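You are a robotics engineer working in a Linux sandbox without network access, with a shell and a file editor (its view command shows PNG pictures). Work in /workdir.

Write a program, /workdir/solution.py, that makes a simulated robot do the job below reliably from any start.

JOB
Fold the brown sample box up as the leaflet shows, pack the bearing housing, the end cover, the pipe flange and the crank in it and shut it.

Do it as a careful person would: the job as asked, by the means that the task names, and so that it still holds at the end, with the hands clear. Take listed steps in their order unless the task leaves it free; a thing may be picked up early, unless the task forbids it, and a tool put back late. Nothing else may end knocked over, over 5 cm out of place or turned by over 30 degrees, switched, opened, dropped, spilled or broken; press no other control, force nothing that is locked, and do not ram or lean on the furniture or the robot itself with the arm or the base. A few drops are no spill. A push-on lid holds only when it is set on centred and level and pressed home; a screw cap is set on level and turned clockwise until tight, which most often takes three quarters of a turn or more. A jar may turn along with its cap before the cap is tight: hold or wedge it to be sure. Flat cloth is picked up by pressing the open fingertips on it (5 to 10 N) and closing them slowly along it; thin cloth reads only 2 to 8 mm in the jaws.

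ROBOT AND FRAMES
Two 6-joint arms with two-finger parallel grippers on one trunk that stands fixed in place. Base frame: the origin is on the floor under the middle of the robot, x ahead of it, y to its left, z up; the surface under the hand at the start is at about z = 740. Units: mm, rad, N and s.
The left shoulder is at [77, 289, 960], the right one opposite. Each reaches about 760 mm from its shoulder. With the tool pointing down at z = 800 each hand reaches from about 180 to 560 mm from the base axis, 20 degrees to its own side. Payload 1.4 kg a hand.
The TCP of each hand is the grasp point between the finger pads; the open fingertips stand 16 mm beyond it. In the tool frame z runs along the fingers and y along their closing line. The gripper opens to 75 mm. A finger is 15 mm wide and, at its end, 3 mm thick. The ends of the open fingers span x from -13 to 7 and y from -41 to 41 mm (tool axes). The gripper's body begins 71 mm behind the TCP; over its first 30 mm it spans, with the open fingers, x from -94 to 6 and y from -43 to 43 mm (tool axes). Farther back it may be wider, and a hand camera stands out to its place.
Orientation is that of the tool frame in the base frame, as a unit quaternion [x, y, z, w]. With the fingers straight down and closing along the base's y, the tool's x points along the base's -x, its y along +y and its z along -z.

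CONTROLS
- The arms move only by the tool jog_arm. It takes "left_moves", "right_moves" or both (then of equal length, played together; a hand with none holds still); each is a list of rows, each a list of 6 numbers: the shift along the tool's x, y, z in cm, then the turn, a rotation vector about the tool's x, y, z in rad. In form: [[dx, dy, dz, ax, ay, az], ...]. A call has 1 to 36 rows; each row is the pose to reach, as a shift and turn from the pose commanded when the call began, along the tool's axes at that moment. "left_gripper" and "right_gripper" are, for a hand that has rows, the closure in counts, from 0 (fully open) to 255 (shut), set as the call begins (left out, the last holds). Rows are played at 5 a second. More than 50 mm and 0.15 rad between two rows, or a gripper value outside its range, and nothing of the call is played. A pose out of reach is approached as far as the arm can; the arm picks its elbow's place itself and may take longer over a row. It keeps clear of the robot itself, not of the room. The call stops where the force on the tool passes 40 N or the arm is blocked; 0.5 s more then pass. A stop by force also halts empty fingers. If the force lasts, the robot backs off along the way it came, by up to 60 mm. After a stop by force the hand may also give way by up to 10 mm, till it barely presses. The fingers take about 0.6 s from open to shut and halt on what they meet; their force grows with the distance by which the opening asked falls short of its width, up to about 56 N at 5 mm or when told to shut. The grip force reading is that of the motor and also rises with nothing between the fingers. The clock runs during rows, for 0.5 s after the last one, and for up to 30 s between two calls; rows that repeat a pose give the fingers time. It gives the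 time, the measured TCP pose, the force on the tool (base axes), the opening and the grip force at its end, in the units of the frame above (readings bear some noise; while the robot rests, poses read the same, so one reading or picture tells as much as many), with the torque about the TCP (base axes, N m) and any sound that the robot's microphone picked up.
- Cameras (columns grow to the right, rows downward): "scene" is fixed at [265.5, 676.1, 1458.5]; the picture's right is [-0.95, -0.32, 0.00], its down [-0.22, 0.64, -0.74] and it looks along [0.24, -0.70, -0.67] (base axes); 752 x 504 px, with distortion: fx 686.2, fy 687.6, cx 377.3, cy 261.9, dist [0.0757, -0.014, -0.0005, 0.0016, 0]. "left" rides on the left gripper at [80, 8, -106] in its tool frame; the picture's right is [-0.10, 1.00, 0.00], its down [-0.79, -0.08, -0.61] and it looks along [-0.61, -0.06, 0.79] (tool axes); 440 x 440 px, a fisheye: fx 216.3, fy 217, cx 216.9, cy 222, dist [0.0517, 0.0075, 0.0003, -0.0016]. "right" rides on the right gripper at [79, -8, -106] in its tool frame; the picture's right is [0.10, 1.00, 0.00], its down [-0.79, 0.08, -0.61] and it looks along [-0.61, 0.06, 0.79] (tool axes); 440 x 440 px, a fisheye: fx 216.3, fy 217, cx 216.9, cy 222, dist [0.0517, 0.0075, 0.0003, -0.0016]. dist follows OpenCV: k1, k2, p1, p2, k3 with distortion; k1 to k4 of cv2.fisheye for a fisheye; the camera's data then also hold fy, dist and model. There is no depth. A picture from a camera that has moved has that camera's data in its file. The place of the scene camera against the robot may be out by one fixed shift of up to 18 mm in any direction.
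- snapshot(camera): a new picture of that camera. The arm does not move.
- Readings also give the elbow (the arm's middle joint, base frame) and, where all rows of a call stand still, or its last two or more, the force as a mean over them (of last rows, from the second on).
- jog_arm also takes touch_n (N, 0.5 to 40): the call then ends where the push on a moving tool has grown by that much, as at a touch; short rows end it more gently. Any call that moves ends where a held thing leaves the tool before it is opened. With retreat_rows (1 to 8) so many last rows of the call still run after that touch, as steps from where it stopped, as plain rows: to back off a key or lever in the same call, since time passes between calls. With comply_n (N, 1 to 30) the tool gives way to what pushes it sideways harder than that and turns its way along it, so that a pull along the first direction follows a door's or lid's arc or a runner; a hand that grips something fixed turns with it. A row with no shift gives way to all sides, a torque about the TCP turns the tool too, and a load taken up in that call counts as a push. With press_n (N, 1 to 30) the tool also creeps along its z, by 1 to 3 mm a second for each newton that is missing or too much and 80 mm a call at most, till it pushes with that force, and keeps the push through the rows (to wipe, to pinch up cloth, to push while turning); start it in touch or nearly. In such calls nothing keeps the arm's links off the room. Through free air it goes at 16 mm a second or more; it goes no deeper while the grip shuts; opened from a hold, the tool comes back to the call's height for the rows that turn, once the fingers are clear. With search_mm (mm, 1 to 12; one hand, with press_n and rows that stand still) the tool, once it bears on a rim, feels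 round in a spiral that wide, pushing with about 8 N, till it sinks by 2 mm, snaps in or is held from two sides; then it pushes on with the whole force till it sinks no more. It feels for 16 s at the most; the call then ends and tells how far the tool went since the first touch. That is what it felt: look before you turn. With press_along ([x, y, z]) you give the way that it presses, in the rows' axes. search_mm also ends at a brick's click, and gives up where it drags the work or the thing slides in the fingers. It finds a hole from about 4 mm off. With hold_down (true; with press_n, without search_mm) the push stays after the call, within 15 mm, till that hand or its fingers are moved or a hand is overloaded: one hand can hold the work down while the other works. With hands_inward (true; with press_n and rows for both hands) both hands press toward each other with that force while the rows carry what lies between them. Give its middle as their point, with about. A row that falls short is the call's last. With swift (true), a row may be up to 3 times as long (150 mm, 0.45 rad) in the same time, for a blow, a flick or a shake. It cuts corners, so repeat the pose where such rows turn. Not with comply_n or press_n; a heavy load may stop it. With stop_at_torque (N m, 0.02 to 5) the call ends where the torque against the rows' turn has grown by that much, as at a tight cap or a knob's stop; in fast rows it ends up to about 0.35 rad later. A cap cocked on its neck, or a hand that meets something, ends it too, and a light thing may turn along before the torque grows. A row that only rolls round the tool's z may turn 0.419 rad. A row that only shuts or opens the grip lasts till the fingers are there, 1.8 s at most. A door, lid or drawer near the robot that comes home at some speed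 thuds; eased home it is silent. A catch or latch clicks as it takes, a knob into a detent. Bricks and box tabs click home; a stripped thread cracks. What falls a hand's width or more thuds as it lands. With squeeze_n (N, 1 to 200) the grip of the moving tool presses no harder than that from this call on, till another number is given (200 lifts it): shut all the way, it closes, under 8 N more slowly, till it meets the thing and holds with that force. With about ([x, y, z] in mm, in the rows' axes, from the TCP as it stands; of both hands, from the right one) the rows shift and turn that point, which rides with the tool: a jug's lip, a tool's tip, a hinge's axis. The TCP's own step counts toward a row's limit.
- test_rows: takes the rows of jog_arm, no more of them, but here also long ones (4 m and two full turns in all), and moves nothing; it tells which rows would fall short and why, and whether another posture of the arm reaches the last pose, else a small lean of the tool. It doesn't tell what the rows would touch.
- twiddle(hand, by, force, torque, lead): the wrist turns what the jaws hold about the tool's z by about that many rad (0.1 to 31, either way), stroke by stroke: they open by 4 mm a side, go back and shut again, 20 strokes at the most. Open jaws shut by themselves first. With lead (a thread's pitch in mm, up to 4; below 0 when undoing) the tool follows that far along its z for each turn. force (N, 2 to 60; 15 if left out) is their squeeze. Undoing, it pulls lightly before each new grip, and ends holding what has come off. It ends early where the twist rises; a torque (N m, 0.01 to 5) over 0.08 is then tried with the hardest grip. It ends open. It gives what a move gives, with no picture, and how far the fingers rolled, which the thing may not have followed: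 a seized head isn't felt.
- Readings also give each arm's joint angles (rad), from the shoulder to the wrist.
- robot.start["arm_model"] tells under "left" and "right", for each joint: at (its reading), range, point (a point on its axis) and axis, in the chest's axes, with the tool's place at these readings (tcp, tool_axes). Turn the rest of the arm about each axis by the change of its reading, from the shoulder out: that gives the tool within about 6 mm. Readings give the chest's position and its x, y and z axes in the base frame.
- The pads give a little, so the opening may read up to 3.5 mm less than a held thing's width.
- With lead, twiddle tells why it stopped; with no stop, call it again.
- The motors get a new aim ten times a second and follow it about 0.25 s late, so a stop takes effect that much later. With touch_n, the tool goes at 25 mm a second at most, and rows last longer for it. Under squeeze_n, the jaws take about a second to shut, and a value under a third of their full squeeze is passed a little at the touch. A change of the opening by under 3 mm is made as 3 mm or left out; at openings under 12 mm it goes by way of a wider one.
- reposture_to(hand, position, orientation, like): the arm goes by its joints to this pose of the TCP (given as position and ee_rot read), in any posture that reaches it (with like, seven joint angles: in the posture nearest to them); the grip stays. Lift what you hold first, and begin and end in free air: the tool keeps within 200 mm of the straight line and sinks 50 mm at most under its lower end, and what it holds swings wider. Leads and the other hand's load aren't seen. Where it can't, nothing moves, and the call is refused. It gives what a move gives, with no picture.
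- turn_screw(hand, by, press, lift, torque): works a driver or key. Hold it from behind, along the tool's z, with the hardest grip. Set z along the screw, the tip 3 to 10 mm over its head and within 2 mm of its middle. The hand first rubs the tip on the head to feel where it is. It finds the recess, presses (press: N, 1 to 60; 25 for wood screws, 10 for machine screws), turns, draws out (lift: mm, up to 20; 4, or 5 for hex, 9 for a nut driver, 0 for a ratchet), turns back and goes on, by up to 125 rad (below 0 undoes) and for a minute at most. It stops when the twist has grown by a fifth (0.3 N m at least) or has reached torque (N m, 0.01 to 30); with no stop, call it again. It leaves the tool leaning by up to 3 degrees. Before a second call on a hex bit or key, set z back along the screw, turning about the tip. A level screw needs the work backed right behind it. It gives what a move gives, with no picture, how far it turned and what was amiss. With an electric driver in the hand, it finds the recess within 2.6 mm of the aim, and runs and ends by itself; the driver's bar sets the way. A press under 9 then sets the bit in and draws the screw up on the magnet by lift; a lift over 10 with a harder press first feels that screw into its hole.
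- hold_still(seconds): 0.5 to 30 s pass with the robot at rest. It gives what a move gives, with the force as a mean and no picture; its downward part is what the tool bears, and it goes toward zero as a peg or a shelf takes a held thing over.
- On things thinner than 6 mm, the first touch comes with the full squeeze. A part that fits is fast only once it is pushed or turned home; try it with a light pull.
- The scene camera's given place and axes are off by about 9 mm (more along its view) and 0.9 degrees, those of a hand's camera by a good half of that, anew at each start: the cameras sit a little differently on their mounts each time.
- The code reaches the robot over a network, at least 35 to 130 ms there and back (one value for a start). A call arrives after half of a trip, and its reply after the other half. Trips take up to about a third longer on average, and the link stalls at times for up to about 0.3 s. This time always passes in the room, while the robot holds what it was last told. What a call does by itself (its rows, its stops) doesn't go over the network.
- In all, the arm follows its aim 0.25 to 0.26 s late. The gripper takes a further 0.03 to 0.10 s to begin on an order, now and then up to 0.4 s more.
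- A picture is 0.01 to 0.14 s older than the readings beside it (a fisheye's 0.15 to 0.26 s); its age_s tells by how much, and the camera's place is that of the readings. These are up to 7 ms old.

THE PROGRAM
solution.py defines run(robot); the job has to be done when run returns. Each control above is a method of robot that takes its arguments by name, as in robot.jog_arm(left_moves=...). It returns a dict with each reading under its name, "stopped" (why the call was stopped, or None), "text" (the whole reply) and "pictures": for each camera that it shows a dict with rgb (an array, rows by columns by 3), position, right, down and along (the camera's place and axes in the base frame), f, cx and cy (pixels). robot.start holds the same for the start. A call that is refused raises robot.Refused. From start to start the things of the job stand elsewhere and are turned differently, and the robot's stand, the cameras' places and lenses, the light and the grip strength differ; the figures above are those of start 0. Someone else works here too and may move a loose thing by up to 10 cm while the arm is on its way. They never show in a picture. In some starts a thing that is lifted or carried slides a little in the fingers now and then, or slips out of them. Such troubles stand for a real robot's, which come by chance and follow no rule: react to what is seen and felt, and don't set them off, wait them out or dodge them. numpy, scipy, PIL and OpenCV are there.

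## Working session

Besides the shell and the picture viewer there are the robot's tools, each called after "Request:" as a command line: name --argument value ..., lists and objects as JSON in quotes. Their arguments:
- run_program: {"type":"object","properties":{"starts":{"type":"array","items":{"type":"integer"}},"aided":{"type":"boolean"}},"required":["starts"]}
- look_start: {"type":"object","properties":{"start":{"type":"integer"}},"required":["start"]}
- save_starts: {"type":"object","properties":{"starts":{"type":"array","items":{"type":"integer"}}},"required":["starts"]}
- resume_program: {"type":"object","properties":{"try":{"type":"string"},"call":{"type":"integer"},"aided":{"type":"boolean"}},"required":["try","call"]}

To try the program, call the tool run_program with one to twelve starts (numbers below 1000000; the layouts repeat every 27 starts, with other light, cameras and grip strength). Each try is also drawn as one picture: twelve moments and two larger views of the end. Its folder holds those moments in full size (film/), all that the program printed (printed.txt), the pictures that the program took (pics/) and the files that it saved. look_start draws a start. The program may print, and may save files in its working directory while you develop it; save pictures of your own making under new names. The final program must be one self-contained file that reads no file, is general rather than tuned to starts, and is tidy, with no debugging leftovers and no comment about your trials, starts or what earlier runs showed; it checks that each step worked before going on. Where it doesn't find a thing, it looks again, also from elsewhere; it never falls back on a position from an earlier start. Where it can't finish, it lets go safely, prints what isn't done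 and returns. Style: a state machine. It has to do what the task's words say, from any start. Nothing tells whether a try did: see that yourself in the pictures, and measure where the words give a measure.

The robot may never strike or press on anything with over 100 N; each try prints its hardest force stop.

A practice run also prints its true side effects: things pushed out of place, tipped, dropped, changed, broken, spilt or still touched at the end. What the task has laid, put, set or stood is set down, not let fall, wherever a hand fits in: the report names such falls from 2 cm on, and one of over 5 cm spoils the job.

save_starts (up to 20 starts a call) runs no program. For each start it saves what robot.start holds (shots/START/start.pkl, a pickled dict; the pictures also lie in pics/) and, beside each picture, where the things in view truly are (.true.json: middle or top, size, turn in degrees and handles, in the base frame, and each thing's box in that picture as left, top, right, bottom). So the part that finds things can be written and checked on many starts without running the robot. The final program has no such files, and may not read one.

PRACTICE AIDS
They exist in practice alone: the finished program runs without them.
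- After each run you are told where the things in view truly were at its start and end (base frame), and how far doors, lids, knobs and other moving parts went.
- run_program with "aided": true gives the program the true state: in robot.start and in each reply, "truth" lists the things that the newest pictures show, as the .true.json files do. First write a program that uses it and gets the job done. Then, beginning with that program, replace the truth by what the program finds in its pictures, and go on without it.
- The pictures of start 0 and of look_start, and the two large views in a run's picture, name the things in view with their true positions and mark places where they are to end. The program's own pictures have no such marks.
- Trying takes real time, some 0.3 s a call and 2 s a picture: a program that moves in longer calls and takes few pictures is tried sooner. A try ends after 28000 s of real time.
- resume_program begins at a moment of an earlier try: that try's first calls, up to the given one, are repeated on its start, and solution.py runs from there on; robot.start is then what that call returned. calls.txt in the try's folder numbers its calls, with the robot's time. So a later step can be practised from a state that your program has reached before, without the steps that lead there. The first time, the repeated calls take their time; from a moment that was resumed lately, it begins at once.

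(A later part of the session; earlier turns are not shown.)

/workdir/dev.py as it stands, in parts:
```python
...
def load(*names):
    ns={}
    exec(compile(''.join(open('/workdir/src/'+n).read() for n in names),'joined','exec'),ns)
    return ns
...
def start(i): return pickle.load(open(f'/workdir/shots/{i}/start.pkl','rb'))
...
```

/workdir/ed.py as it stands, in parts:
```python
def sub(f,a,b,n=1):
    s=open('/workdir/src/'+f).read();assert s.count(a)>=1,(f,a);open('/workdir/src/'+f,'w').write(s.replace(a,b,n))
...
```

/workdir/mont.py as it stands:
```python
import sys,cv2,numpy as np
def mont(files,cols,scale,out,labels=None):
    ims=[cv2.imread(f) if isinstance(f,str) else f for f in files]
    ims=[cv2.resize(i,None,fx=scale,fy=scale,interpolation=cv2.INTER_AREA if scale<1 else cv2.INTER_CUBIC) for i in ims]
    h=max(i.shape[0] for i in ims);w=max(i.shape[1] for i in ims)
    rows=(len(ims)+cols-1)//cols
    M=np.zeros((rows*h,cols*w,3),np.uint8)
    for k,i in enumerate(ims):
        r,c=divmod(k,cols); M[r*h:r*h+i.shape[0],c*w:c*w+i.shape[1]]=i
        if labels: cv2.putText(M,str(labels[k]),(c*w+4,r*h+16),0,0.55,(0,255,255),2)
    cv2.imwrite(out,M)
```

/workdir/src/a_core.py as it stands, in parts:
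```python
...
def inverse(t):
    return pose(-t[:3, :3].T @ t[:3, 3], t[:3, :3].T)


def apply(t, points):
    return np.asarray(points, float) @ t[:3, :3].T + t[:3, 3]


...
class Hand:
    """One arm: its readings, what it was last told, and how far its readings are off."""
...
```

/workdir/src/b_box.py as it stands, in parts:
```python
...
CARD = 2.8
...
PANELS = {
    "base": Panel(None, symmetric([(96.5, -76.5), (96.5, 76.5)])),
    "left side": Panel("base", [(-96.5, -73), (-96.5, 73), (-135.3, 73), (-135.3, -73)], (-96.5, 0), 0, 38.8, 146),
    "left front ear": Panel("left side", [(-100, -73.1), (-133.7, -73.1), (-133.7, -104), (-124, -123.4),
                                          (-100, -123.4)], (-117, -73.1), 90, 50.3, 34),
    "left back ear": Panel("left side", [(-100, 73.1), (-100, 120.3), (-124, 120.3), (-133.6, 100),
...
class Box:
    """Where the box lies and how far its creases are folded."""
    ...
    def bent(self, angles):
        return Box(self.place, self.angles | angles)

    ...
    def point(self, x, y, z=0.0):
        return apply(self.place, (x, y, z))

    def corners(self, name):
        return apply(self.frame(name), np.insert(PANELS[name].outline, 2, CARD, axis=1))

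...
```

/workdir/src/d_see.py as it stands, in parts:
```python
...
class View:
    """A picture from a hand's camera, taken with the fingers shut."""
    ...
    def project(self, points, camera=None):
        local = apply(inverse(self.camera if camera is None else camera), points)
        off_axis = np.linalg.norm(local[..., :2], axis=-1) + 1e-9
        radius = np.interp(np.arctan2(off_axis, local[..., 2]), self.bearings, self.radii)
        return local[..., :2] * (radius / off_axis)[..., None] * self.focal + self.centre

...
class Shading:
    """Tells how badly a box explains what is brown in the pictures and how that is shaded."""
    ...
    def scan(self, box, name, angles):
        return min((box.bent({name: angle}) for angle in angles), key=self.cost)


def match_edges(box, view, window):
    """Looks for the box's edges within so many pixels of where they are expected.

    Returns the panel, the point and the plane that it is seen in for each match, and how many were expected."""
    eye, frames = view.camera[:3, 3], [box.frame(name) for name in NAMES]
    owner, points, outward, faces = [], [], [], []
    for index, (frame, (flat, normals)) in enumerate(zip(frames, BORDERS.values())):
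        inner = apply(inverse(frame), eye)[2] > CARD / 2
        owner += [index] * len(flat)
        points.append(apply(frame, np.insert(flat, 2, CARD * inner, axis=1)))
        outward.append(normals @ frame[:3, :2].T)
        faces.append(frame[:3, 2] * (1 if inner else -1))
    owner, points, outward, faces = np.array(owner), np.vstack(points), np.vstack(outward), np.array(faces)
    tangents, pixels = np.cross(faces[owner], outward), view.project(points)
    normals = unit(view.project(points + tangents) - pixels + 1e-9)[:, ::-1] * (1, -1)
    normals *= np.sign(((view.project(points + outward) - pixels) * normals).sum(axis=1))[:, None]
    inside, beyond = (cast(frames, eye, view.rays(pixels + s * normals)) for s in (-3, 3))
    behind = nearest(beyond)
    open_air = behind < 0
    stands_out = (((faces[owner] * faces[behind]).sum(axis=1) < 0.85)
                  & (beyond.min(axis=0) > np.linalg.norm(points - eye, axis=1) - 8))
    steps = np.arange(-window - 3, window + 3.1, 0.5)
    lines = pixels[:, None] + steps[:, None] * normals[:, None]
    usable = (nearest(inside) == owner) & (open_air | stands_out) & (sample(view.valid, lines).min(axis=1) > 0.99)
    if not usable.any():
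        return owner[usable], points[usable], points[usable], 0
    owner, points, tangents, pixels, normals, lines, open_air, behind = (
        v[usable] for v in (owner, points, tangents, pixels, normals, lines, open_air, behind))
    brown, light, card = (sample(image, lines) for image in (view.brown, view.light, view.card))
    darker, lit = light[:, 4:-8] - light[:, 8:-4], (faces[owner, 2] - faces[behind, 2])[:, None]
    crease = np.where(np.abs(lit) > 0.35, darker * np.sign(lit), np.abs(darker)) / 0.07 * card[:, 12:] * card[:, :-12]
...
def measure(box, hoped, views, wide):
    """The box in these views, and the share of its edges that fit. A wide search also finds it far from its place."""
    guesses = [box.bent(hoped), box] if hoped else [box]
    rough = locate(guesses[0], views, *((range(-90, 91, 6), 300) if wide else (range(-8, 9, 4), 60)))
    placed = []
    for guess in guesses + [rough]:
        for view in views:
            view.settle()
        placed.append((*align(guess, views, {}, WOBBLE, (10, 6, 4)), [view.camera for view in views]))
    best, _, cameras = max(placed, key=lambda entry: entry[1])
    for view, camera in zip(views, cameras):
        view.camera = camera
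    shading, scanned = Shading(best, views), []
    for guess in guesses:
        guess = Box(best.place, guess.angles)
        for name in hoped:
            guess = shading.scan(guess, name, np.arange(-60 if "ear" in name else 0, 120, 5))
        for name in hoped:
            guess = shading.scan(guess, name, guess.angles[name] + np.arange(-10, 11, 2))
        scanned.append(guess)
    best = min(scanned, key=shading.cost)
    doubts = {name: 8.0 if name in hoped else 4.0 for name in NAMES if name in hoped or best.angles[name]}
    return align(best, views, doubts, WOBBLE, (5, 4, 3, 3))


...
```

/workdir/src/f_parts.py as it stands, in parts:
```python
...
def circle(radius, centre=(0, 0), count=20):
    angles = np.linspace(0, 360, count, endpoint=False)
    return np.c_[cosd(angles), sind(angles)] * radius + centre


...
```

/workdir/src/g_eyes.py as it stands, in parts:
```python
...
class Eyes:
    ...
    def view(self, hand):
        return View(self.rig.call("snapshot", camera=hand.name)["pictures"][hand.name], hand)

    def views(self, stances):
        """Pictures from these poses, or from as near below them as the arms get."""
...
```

```bash
cd /workdir && for s in 11 10; do echo == $s; grep -v "measure wide=False" runs/061_start$s/dbg.txt | cut -c1-170 | grep -v "lag" | head -64; done
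```

```text
== 11
0 t=0 survey #1
    rough (526,-32,129.3) 
   cal 17 1.8998183254753696
    cal (527,-38,128.0)  limit 800.0
    true (524,-36,128.4) 
   touch [ 0.4 -0.7  1.4] [ 0.  -0.1 -7.4]
   touch [1.5 1.1 2.9] [ 0.2  0.1 -8.5]
   after [array([373.6, -69.7, 742.5]), array([374.9, -67.7, 742.9])]
47 t=87 clear #1
    part pipe flange far [ 358.2 -323.8] close (array([ 358. , -322.8]), 75) true ([360.0, -320.0, 752.0], 70.0)
   grasp pipe flange 25.0
66 t=126 clear #2
    part bearing housing far [363.8 205.5] close (array([365.8, 205.2]), 90) true ([364.0, 204.0, 751.0], -173.0)
   grasp bearing housing 31.2
76 t=148 clear #3
    part end cover far [516.2 249.2] close (array([516., 248.]), 60) true ([513.0, 250.0, 751.0], 153.0)
   grasp end cover 29.6
86 t=170 clear #4
    part crank far [ 618. -217.] close (array([ 619.5, -217. ]), 165) true ([618.0, -213.0, 751.0], 160.0)
   grasp crank 25.0
96 t=188 clear #5
96 t=188 lay_out #1
    seen (528,-36,128.3) 
    true (528,-36,128.3) 
   drag 13 [array([459.4,  12.6]), array([ 517.6, -147.2])]
  TROUBLE lay_out the left hand can't get to [459.  13. 779.]
103 t=196 lay_out #2
    seen (528,-36,128.4) 
    true (528,-36,128.4) 
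   drag 13 [array([459.3,  13.1]), array([ 517.4, -146.6])]
  TROUBLE lay_out the left hand can't get to [459.  13. 779.]
110 t=203 lay_out #3
    seen (527,-36,128.3) 
    true (527,-36,128.3) 
   drag 13 [array([459.1,  13. ]), array([ 517.2, -146.8])]
  TROUBLE lay_out the left hand can't get to [459.  13. 779.]
117 t=210 lay_out #4
    seen (528,-36,128.2) 
    true (528,-36,128.2) 
   drag 13 [array([459.3,  12.7]), array([ 517.4, -147. ])]
  TROUBLE lay_out the left hand can't get to [459.  13. 779.]
124 t=216 lay_out #5
    seen (527,-37,128.1) 
    true (527,-37,128.1) 
   drag 13 [array([458.7,  12.3]), array([ 516.8, -147.5])]
  TROUBLE lay_out the left hand can't get to [459.  12. 779.]
131 t=222 lay_out #6
    seen (527,-37,128.2) 
    true (527,-37,128.2) 
   drag 13 [array([459.1,  12.4]), array([ 517.3, -147.4])]
  TROUBLE lay_out the left hand can't get to [459.  12. 779.]
138 t=229 lay_out #7
    seen (527,-37,128.2) 
    true (527,-37,128.2) 
   drag 13 [array([458.8,  12.2]), array([ 516.9, -147.6])]
  TROUBLE lay_out the left hand can't get to [459.  12. 779.]
145 t=235 lay_out #8
    seen (527,-37,128.2) 
    true (527,-37,128.2) 
   drag 13 [array([458.8,  12.1]), array([ 517. , -147.7])]
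  TROUBLE lay_out the left hand can't get to [459.  12. 779.]
152 t=242 lay_out #9
    seen (528,-37,128.2) 
    true (528,-37,128.2) 
== 10
0 t=0 survey #1
    rough (296,9,-102.6) 
   cal 14 3.246981777231933
    cal (280,16,-102.7)  limit 660.0
    true (296,13,-102.7) 
   touch [ 1.7  1.  -1.9] [-0.3 -0.1 -6.1]
   touch [ 0.1  0.8 -1.1] [-0.1 -0.2 -6.4]
   after [array([374.9,  68.1, 742.2]), array([372. , -75.4, 742.2])]
47 t=86 clear #1
    part pipe flange far [ 247.5 -214. ] close (array([ 246.2, -212.8]), 105) true ([265.0, -215.0, 752.0], 106.0)
   grasp pipe flange 0.8
  TROUBLE clear the pipe flange isn't in the fingers
59 t=106 clear #2
    part crank far [ 342. -230.] close (array([ 338.2, -231.5]), -45) true ([358.0, -235.0, 751.0], -43.0)
   grasp crank 25.2
72 t=132 clear #3
  TROUBLE clear the pipe flange is out of reach
76 t=136 clear #4
  TROUBLE clear the pipe flange is out of reach
83 t=144 clear #5
  TROUBLE clear the pipe flange is out of reach
90 t=151 clear #6
  TROUBLE clear the pipe flange is out of reach
97 t=157 clear #7
  TROUBLE clear the pipe flange is out of reach
104 t=164 clear #8
  TROUBLE clear the pipe flange is out of reach
111 t=171 clear #9
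  TROUBLE clear the pipe flange is out of reach
118 t=178 clear #10
  TROUBLE clear the pipe flange is out of reach
125 t=184 clear #11
  TROUBLE clear the pipe flange is out of reach
132 t=191 clear #12
  TROUBLE clear the pipe flange is out of reach
END clear [1, 13, 0, 0, 0, 0, 0, 0, 0, 0, 0] calls 140 clock 198.5 real 241
```

```bash
cd /workdir && cat dev.py | head -40; cat ed.py; cat t_flat.py | head -30; nproc; free -g | head -2
```

```text
import sys,glob,pickle,json,os
sys.path.insert(0,'/workdir')
import numpy as np,cv2
np.set_printoptions(precision=2,suppress=True,linewidth=220)
def load(*names):
    ns={}
    exec(compile(''.join(open('/workdir/src/'+n).read() for n in names),'joined','exec'),ns)
    return ns
def loadpic(f):
    p=json.load(open(f.replace('.png','.json')));p['rgb']=cv2.imread(f)[...,::-1].copy();return p
def start(i): return pickle.load(open(f'/workdir/shots/{i}/start.pkl','rb'))
def rundir(n): return glob.glob(f'/workdir/runs/{n:03d}_*')[0]
def views_of(ns,d):
    """list of (View, record) from a run dir"""
    import copy
    st=start(0);out=[]
    for r in pickle.load(open(d+'/views.pkl','rb')):
        h=ns['Hand'](r['hand'],st);h.__dict__.update(r['state']);p=dict(r['pic']);p['rgb']=cv2.imdecode(p['rgb'],1)
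        v=ns['View'](p,h);v.rgb=p['rgb'];out.append((v,r))
    return out
def sub(f,a,b,n=1):
    s=open('/workdir/src/'+f).read();assert s.count(a)>=1,(f,a);open('/workdir/src/'+f,'w').write(s.replace(a,b,n))
def between(f,a,b,new):
    s=open('/workdir/src/'+f).read();i=s.index(a);j=s.index(b,i) if b else len(s);open('/workdir/src/'+f,'w').write(s[:i]+new+s[j:])
from dev import *
from mont import mont
import time
ns=load('a_core.py','b_box.py','d_see.py');globals().update({k:v for k,v in ns.items() if not k.startswith('__')})
def draw(view,rgb,box,sc=2):
    im=cv2.resize((rgb[...,::-1]*(0.55+0.45*view.valid[...,None])).astype(np.uint8),None,fx=sc,fy=sc,interpolation=cv2.INTER_CUBIC)
    o,p,pl,n=match_edges(box,view,3)
    for u in view.project(p): cv2.circle(im,tuple(np.int32((u+.5)*sc-.5+.5)),1,(0,0,255),-1)
    return im
if __name__=='__main__':
  for i in range(30):
    st=start(i);print(i,[np.round(gap(h.reading,h.chain.forward(h.q)),2).tolist() for h in (Hand(n,st) for n in SIDES)],end='; ')
  print()
  L=pickle.load(open('runs/004_start3/log.pkl','rb'));st=start(3);ims=[]
  for hn in SIDES:
    h=Hand(hn,st);fs=sorted(glob.glob(f'runs/004_start3/pics/*{hn}.png'))[1:]
    es=[e for e in L if e['name']=='snapshot' and e['args']['camera']==hn]
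    for f,e in list(zip(fs,es))[1::2]:
        h.read(e['last']);p=loadpic(f);t=time.time();v=View(p,h)
        b=locate(Box(pose((420,0,740))),[v],range(0,360,6),300);t1=time.time();c0=v.camera.copy()
        b2,sh=align(b,[v],{},(15,5),(20,14,9,6,4,3,3))
        print(f[-14:],b.place[:2,3],round(heading(b.place[:,0])),b2.place[:2,3],round(heading(b2.place[:,0]),1),round(sh,2),np.round(gap(c0,v.camera),1),round(t1-t,2),round(time.time()-t1,2))
        ims.append(draw(v,p['rgb'],b2))
  mont(ims[::2][:6],3,0.6,'v/m.png')
2
               total        used        free      shared  buff/cache   available
Mem:               3           0           3           0           0           3
```

```bash
cd /workdir && cat > t_meas.py <<'EOF'
"""re-run measure on saved looks; chain=True feeds the previous result as prior (without truth fixes)"""
from dev import *
import time
ns=load('a_core.py','b_box.py','d_see.py');globals().update({k:v for k,v in ns.items() if not k.startswith('__')})
SHORT={'left side':'LS','right side':'RS','left front ear':'LF','right front ear':'RF','left back ear':'LB','right back ear':'RB','front wall':'F','wall top':'T','inner wall':'I','back wall':'B','lid':'L','left wing':'LW','right wing':'RW','flap':'FL'}
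def looks(d):
    R=pickle.load(open(d+'/views.pkl','rb'));st=start(0)
    for i,r in enumerate(R):
        if 'measure' in r:
            m=r['measure'][-1];vs=[]
            for q in R[i-m['n']+1:i+1]:
                h=Hand(q['hand'],st);h.__dict__.update(q['state']);p=dict(q['pic']);p['rgb']=cv2.imdecode(p['rgb'],1)
                v=View(p,h);v.rgb=p['rgb'];vs.append(v)
            yield r,m,vs,{n:r['truth'][n]['now'] for n in SHORT if n in r['truth']}
if __name__=='__main__':
    E={n:[] for n in SHORT}
    for a in sys.argv[1:]:
        name,lo,hi=a.split(':');d=glob.glob(f'runs/{name}*')[0];prev=None
        for r,m,vs,T in looks(d):
            if not int(lo)<=r['call']<=int(hi): continue
            b,sh=measure(Box(m['place'],prev or m['angles']),m['hoped'],vs,m['wide']);prev=b.angles
            e={n:b.angles[n]-T[n] for n in T}
            for n in e:
                if abs(T[n])>3: E[n].append(e[n])
            big={SHORT[n]:(round(b.angles[n]),round(T[n])) for n in e if abs(e[n])>6}
            if big or sh<0.6: print(name,r['call'],f'{sh:.2f}',big)
    print(' '.join(f'{SHORT[n]} {np.median(e):.1f}/{np.percentile(np.abs(e),90):.1f}' for n,e in E.items() if e))
EOF
time python3 t_meas.py 061_start3:100:495 061_start0:150:380
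```

```text
Traceback (most recent call last):
  File "/workdir/t_meas.py", line 21, in <module>
    b,sh=measure(Box(m['place'],prev or m['angles']),m['hoped'],vs,m['wide']);prev=b.angles
         ~~~~~~~^^^^^^^^^^^^^^^^^^^^^^^^^^^^^^^^^^^^^^^^^^^^^^^^^^^^^^^^^^^^^
  File "joined", line 730, in measure
NameError: name 'WOBBLE' is not defined

real	0m1.449s
user	0m1.410s
sys	0m0.163s
```

```bash
cd /workdir && sed -i "s/ns=load('a_core.py','b_box.py','d_see.py')/ns=load('a_core.py','b_box.py','d_see.py','e_cal.py','f_parts.py','g_eyes.py')/" t_meas.py && time python3 t_meas.py 061_start3:100:495 061_start0:150:380
```

```text
061_start3 232 0.83 {'LF': (113, 88)}
061_start3 248 0.85 {'LF': (112, 88), 'RF': (109, 88)}
061_start3 257 0.76 {'LF': (112, 88), 'RF': (107, 88)}
061_start3 269 0.75 {'LF': (112, 88), 'RF': (105, 88)}
061_start3 281 0.74 {'LF': (112, 88), 'RF': (105, 88)}
061_start3 300 0.70 {'LF': (112, 88), 'RF': (104, 88), 'F': (60, 52), 'T': (43, 56)}
061_start3 323 0.80 {'LF': (112, 90), 'RF': (104, 90), 'T': (118, 77), 'I': (61, 101)}
061_start3 335 0.81 {'LF': (111, 90), 'RF': (105, 90), 'T': (118, 79), 'I': (60, 100)}
061_start3 347 0.82 {'LF': (111, 90), 'RF': (105, 90), 'T': (118, 79), 'I': (60, 99)}
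061_start3 365 0.87 {'LF': (111, 90), 'RF': (105, 90), 'T': (119, 80), 'I': (61, 99)}
061_start3 374 0.73 {'LF': (111, 90), 'RF': (105, 90), 'T': (119, 80), 'I': (61, 99)}
061_start3 383 0.78 {'LF': (111, 90), 'RF': (105, 90), 'T': (119, 80), 'I': (61, 99)}
061_start3 395 0.77 {'LF': (111, 90), 'RF': (105, 90), 'T': (119, 80), 'I': (61, 99)}
061_start3 407 0.76 {'LF': (110, 90), 'RF': (105, 90), 'T': (119, 80), 'I': (61, 99)}
061_start3 419 0.76 {'LF': (110, 90), 'RF': (105, 90), 'T': (119, 80), 'I': (61, 99)}
061_start3 431 0.76 {'LF': (109, 90), 'RF': (104, 90), 'T': (119, 80), 'I': (61, 99)}
061_start3 447 0.80 {'LF': (109, 90), 'RF': (104, 90), 'T': (119, 80), 'I': (61, 99), 'RW': (47, 54)}
061_start3 459 0.79 {'LF': (109, 90), 'RF': (104, 90), 'T': (119, 80), 'I': (61, 99), 'RW': (47, 53)}
061_start3 471 0.80 {'LF': (108, 90), 'RF': (104, 90), 'T': (119, 80), 'I': (61, 99), 'RW': (47, 53)}
061_start3 485 0.77 {'LF': (108, 90), 'RF': (104, 90), 'T': (119, 80), 'I': (61, 99), 'RW': (47, 53)}
LS -1.0/3.1 RS -3.2/4.4 LF 18.5/23.9 RF 14.5/16.7 LB -1.6/3.1 RB -0.4/1.2 F -0.5/2.9 T 39.4/39.6 I -38.6/39.4 LW -1.6/3.0 RW -6.3/6.3 FL -1.7/2.9
real	0m51.797s
user	0m51.611s
sys	0m0.130s
```

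```bash
cd /workdir && cat > t_show.py <<'EOF'
from t_meas import *
from mont import mont
def draw(view,box,sc=3,c=None):
    im=cv2.resize(view.rgb[...,::-1],None,fx=sc,fy=sc,interpolation=cv2.INTER_CUBIC)
    im=np.clip(im*(150/np.percentile(im,85)),0,255).astype(np.uint8)
    for n in PANELS:
        P=box.corners(n);pts=np.vstack([np.linspace(a,b,8) for a,b in zip(P,np.roll(P,-1,0))])
        if c is not False: cv2.polylines(im,[np.int32(((view.project(pts)+.5)*sc-.5)*8)],True,(0,255,0),1,cv2.LINE_AA,3)
    u=view.project(box.point(0,FOC,20))*sc;x,y=np.clip(u.astype(int),380,440*sc-380)
    return im[y-380:y+380,x-380:x+380]
if __name__=='__main__':
    d=glob.glob(f'runs/{sys.argv[1]}*')[0];FOC=float(sys.argv[3]);ims=[]
    for r,m,vs,T in looks(d):
        if r['call']==int(sys.argv[2]):
            b,sh=measure(Box(m['place'],m['angles']),m['hoped'],vs,m['wide']);print({SHORT[n]:(round(b.angles[n]),round(T[n])) for n in T},sh)
            ims=[draw(v,b,c=c) for c in (None,False) for v in vs]
    mont(ims,2,0.8,'v/m.png')
EOF
python3 t_show.py 061_start3 232 -30
```

```text
{'LS': (89, 90), 'RS': (85, 85), 'LF': (113, 88), 'RF': (-39, -39), 'LB': (86, 88), 'RB': (91, 93), 'F': (0, 0), 'T': (0, 0), 'I': (0, 0), 'B': (0, 0), 'L': (0, 0), 'LW': (0, 0), 'RW': (0, 0)} 0.833810888252149
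```

View /workdir/v/m.png

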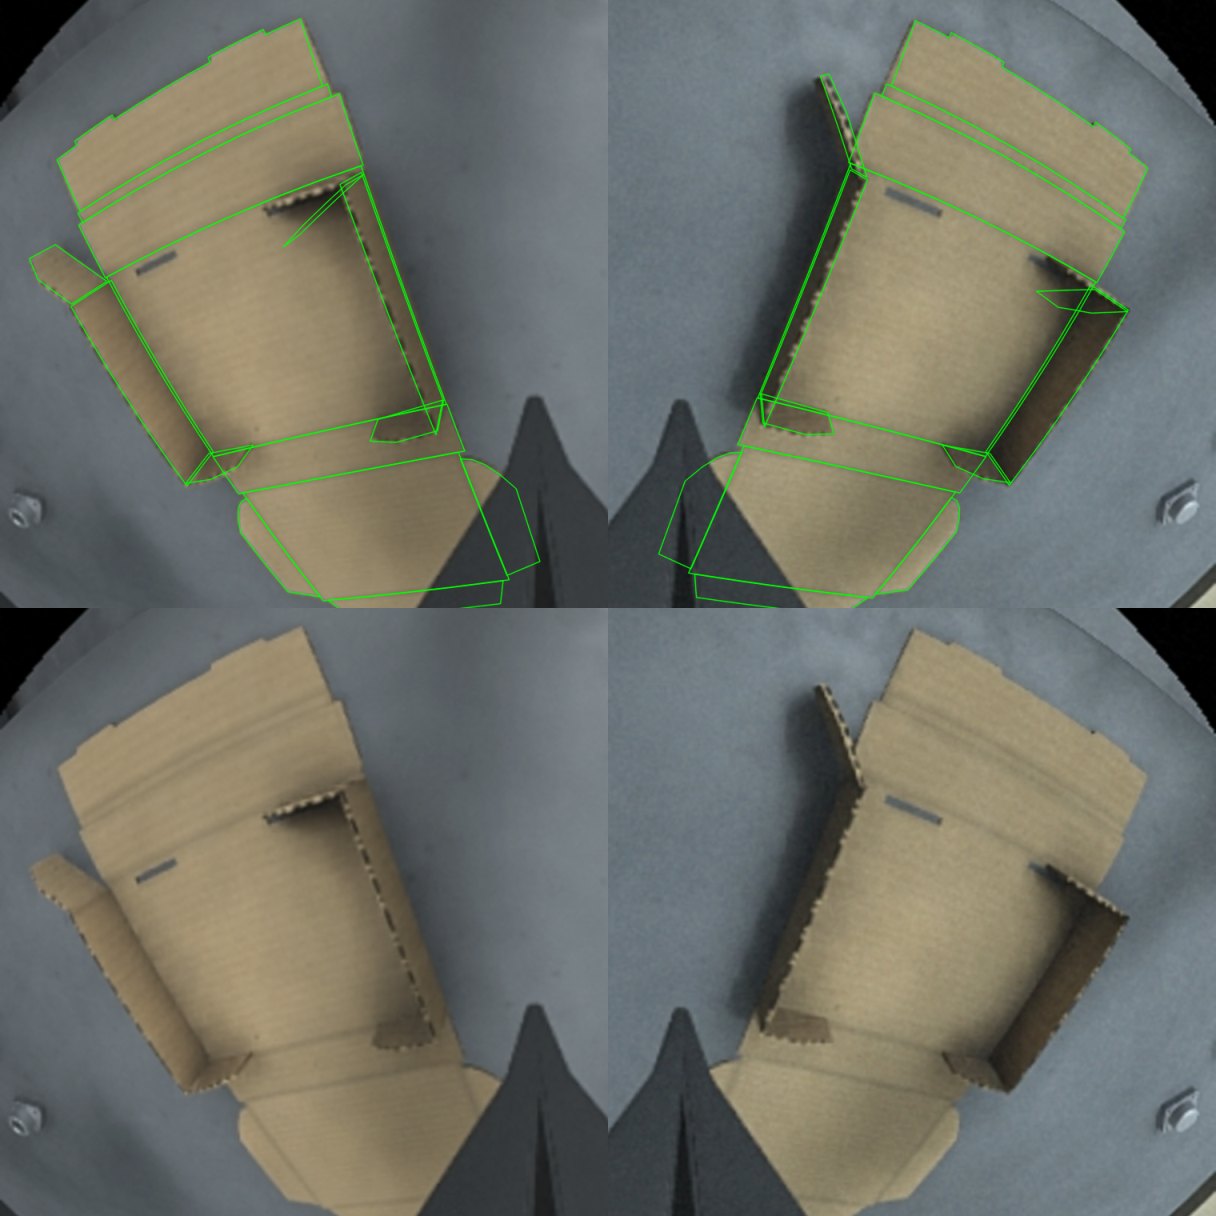

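```bash
cd /workdir && cp src/d_see.py /tmp/d_see_old.py && python3 - <<'EOF'
from ed import *
sub('d_see.py','''        points.append(apply(frame, np.insert(flat, 2, CARD * inner, axis=1)))
''','''        cut_shows = ((apply(inverse(frame), eye)[:2] - flat) * normals).sum(axis=1) > 0
        points.append(apply(frame, np.c_[flat, CARD * (inner ^ cut_shows)]))
''')
sub('d_see.py','''np.arange(-60 if "ear" in name else 0, 120, 5))
        for name in hoped:
            guess = shading.scan(guess, name, guess.angles[name] + np.arange(-10, 11, 2))''','''np.arange(-60 if "ear" in name else 0, most[name], 5))
        for name in hoped:
            guess = shading.scan(guess, name, np.minimum(guess.angles[name] + np.arange(-10, 11, 2), most[name]))''')
sub('d_see.py','''    shading, scanned = Shading(best, views), []
''','''    shading, scanned = Shading(best, views), []
    most = {name: max(angle + 6, 45, box.angles[name]) for name, angle in hoped.items()}
''')
EOF
time python3 t_meas.py 061_start3:100:495 061_start0:150:385
```

```text
061_start3 248 0.88 {'LF': (81, 88)}
061_start3 269 0.79 {'I': (16, 9)}
061_start3 300 0.78 {'T': (44, 56)}
061_start3 323 0.82 {'T': (91, 77), 'I': (87, 101)}
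061_start3 335 0.82 {'T': (90, 79), 'I': (86, 100)}
061_start3 347 0.82 {'T': (90, 79), 'I': (86, 99)}
061_start3 365 0.85 {'T': (90, 80), 'I': (87, 99)}
061_start3 374 0.81 {'T': (88, 80), 'I': (86, 99)}
061_start3 383 0.85 {'T': (88, 80), 'I': (86, 99), 'FL': (114, 102)}
061_start3 395 0.83 {'F': (82, 89), 'T': (87, 80), 'I': (86, 99), 'FL': (119, 102)}
061_start3 407 0.82 {'F': (81, 89), 'T': (87, 80), 'I': (87, 99), 'FL': (120, 102)}
061_start3 419 0.84 {'F': (80, 89), 'T': (86, 80), 'I': (86, 99), 'FL': (120, 102)}
061_start3 431 0.84 {'F': (80, 89), 'T': (87, 80), 'I': (87, 99), 'FL': (120, 102)}
061_start3 447 0.84 {'F': (80, 89), 'T': (86, 80), 'I': (86, 99), 'FL': (120, 102)}
061_start3 459 0.86 {'F': (80, 89), 'T': (86, 80), 'I': (86, 99), 'FL': (119, 102)}
061_start3 471 0.86 {'F': (79, 89), 'T': (86, 80), 'I': (87, 99), 'FL': (119, 102)}
061_start3 485 0.81 {'F': (79, 89), 'T': (86, 80), 'I': (87, 99), 'FL': (120, 102)}
061_start0 381 0.75 {'RF': (76, 84), 'T': (45, 30), 'I': (22, 45)}
LS 0.4/1.4 RS -0.3/2.1 LF -1.7/2.8 RF -4.3/4.4 LB -0.4/1.3 RB 0.0/1.7 F -6.5/9.8 T 7.5/12.4 I -12.7/13.3 LW 1.4/1.8 RW -1.2/2.0 FL 16.5/17.7
real	0m30.711s
user	0m29.825s
sys	0m1.068s
```

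```bash
cd /workdir && python3 - <<'EOF'
from ed import *
sub('d_see.py','''        cut_shows = ((apply(inverse(frame), eye)[:2] - flat) * normals).sum(axis=1) > 0
        points.append(apply(frame, np.c_[flat, CARD * (inner ^ cut_shows)]))
''','''        points.append(apply(frame, np.insert(flat, 2, CARD * inner, axis=1)))
''')
sub('d_see.py','''    steps = np.arange(-window - 3, window + 3.1, 0.5)
    lines =''','''    cut_shows = open_air & (((eye - points) * outward).sum(axis=1) > 0)
    points = points - CARD * faces[owner] * cut_shows[:, None]
    pixels, steps = view.project(points), np.arange(-window - 3, window + 3.1, 0.5)
    lines =''')
EOF
time python3 t_meas.py 061_start3:100:495 061_start0:150:385
```

```text
061_start3 232 0.87 {'LF': (81, 88)}
061_start3 248 0.90 {'LF': (81, 88)}
061_start3 300 0.74 {'F': (58, 52)}
061_start3 323 0.84 {'T': (93, 77), 'I': (86, 101)}
061_start3 335 0.86 {'T': (92, 79), 'I': (85, 100)}
061_start3 347 0.83 {'RF': (83, 90), 'T': (93, 79), 'I': (85, 99)}
061_start3 365 0.84 {'RF': (83, 90), 'T': (94, 80), 'I': (86, 99)}
061_start3 374 0.82 {'RF': (83, 90), 'T': (91, 80), 'I': (84, 99)}
061_start3 383 0.84 {'RF': (83, 90), 'T': (90, 80), 'I': (84, 99), 'FL': (118, 102)}
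061_start3 395 0.86 {'RF': (83, 90), 'F': (82, 89), 'T': (90, 80), 'I': (84, 99), 'FL': (124, 102)}
061_start3 407 0.85 {'RF': (83, 90), 'F': (81, 89), 'T': (90, 80), 'I': (84, 99), 'FL': (126, 102)}
061_start3 419 0.86 {'RF': (83, 90), 'F': (80, 89), 'T': (89, 80), 'I': (84, 99), 'FL': (125, 102)}
061_start3 431 0.85 {'RF': (83, 90), 'F': (79, 89), 'T': (89, 80), 'I': (84, 99), 'FL': (125, 102)}
061_start3 447 0.86 {'RF': (83, 90), 'F': (80, 89), 'T': (89, 80), 'I': (84, 99), 'FL': (125, 102)}
061_start3 459 0.88 {'RF': (83, 90), 'F': (79, 89), 'T': (89, 80), 'I': (84, 99), 'FL': (124, 102)}
061_start3 471 0.88 {'RF': (83, 90), 'F': (79, 89), 'T': (89, 80), 'I': (84, 99), 'FL': (125, 102)}
061_start3 485 0.83 {'RF': (83, 90), 'F': (79, 89), 'T': (89, 80), 'I': (85, 99), 'FL': (125, 102)}
061_start0 381 0.77 {'T': (52, 30), 'I': (15, 45)}
LS 0.7/1.4 RS 0.4/1.8 LF -0.9/3.4 RF -2.1/7.0 LB -1.5/3.3 RB -0.3/3.9 F -6.7/10.2 T 10.2/14.6 I -14.7/15.4 LW 0.9/1.9 RW -1.4/2.4 FL 22.0/23.0
real	0m28.072s
user	0m27.710s
sys	0m0.548s
```

```bash
cd /workdir && cat > t_show2.py <<'EOF'
from t_meas import *
from mont import mont
d=glob.glob(f'runs/{sys.argv[1]}*')[0];FOC=float(sys.argv[3]);ims=[];sc=4
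for r,m,vs,T in looks(d):
    if r['call']==int(sys.argv[2]):
        b,sh=measure(Box(m['place'],m['angles']),m['hoped'],vs,m['wide']);print({SHORT[n]:(round(b.angles[n]),round(T[n])) for n in T},sh)
        tb=b.bent(T)
        for FOC in map(float,sys.argv[3:]):
          for v in vs:
            im=cv2.resize(v.rgb[...,::-1],None,fx=sc,fy=sc,interpolation=cv2.INTER_CUBIC);im=np.clip(im*(150/np.percentile(im,85)),0,255).astype(np.uint8)
            o,p,pl,n=match_edges(tb,v,4)
            for pp,nn in zip(p,pl):
                u=v.project(pp);w=v.project(pp-nn*(nn@(pp-v.camera[:3,3])))
                cv2.circle(im,tuple(np.int32((u+.5)*sc)),2,(0,255,0),-1);cv2.circle(im,tuple(np.int32((w+.5)*sc)),2,(0,0,255),-1)
            u=v.project(b.point(0,FOC,20))*sc;x,y=np.clip(u.astype(int),(340,220),(440*sc-340,440*sc-220));ims.append(im[y-220:y+220,x-340:x+340])
mont(ims,2,1,'v/m.png')
EOF
python3 t_show2.py 061_start3 395 255 -70
```

```text
{'LS': (89, 89), 'RS': (89, 90), 'LF': (88, 90), 'RF': (83, 90), 'LB': (89, 88), 'RB': (92, 92), 'F': (83, 89), 'T': (77, 80), 'I': (95, 99), 'B': (0, 0), 'L': (0, 0), 'LW': (0, 0), 'RW': (-2, 0), 'FL': (101, 102)} 0.8150943396226416
```

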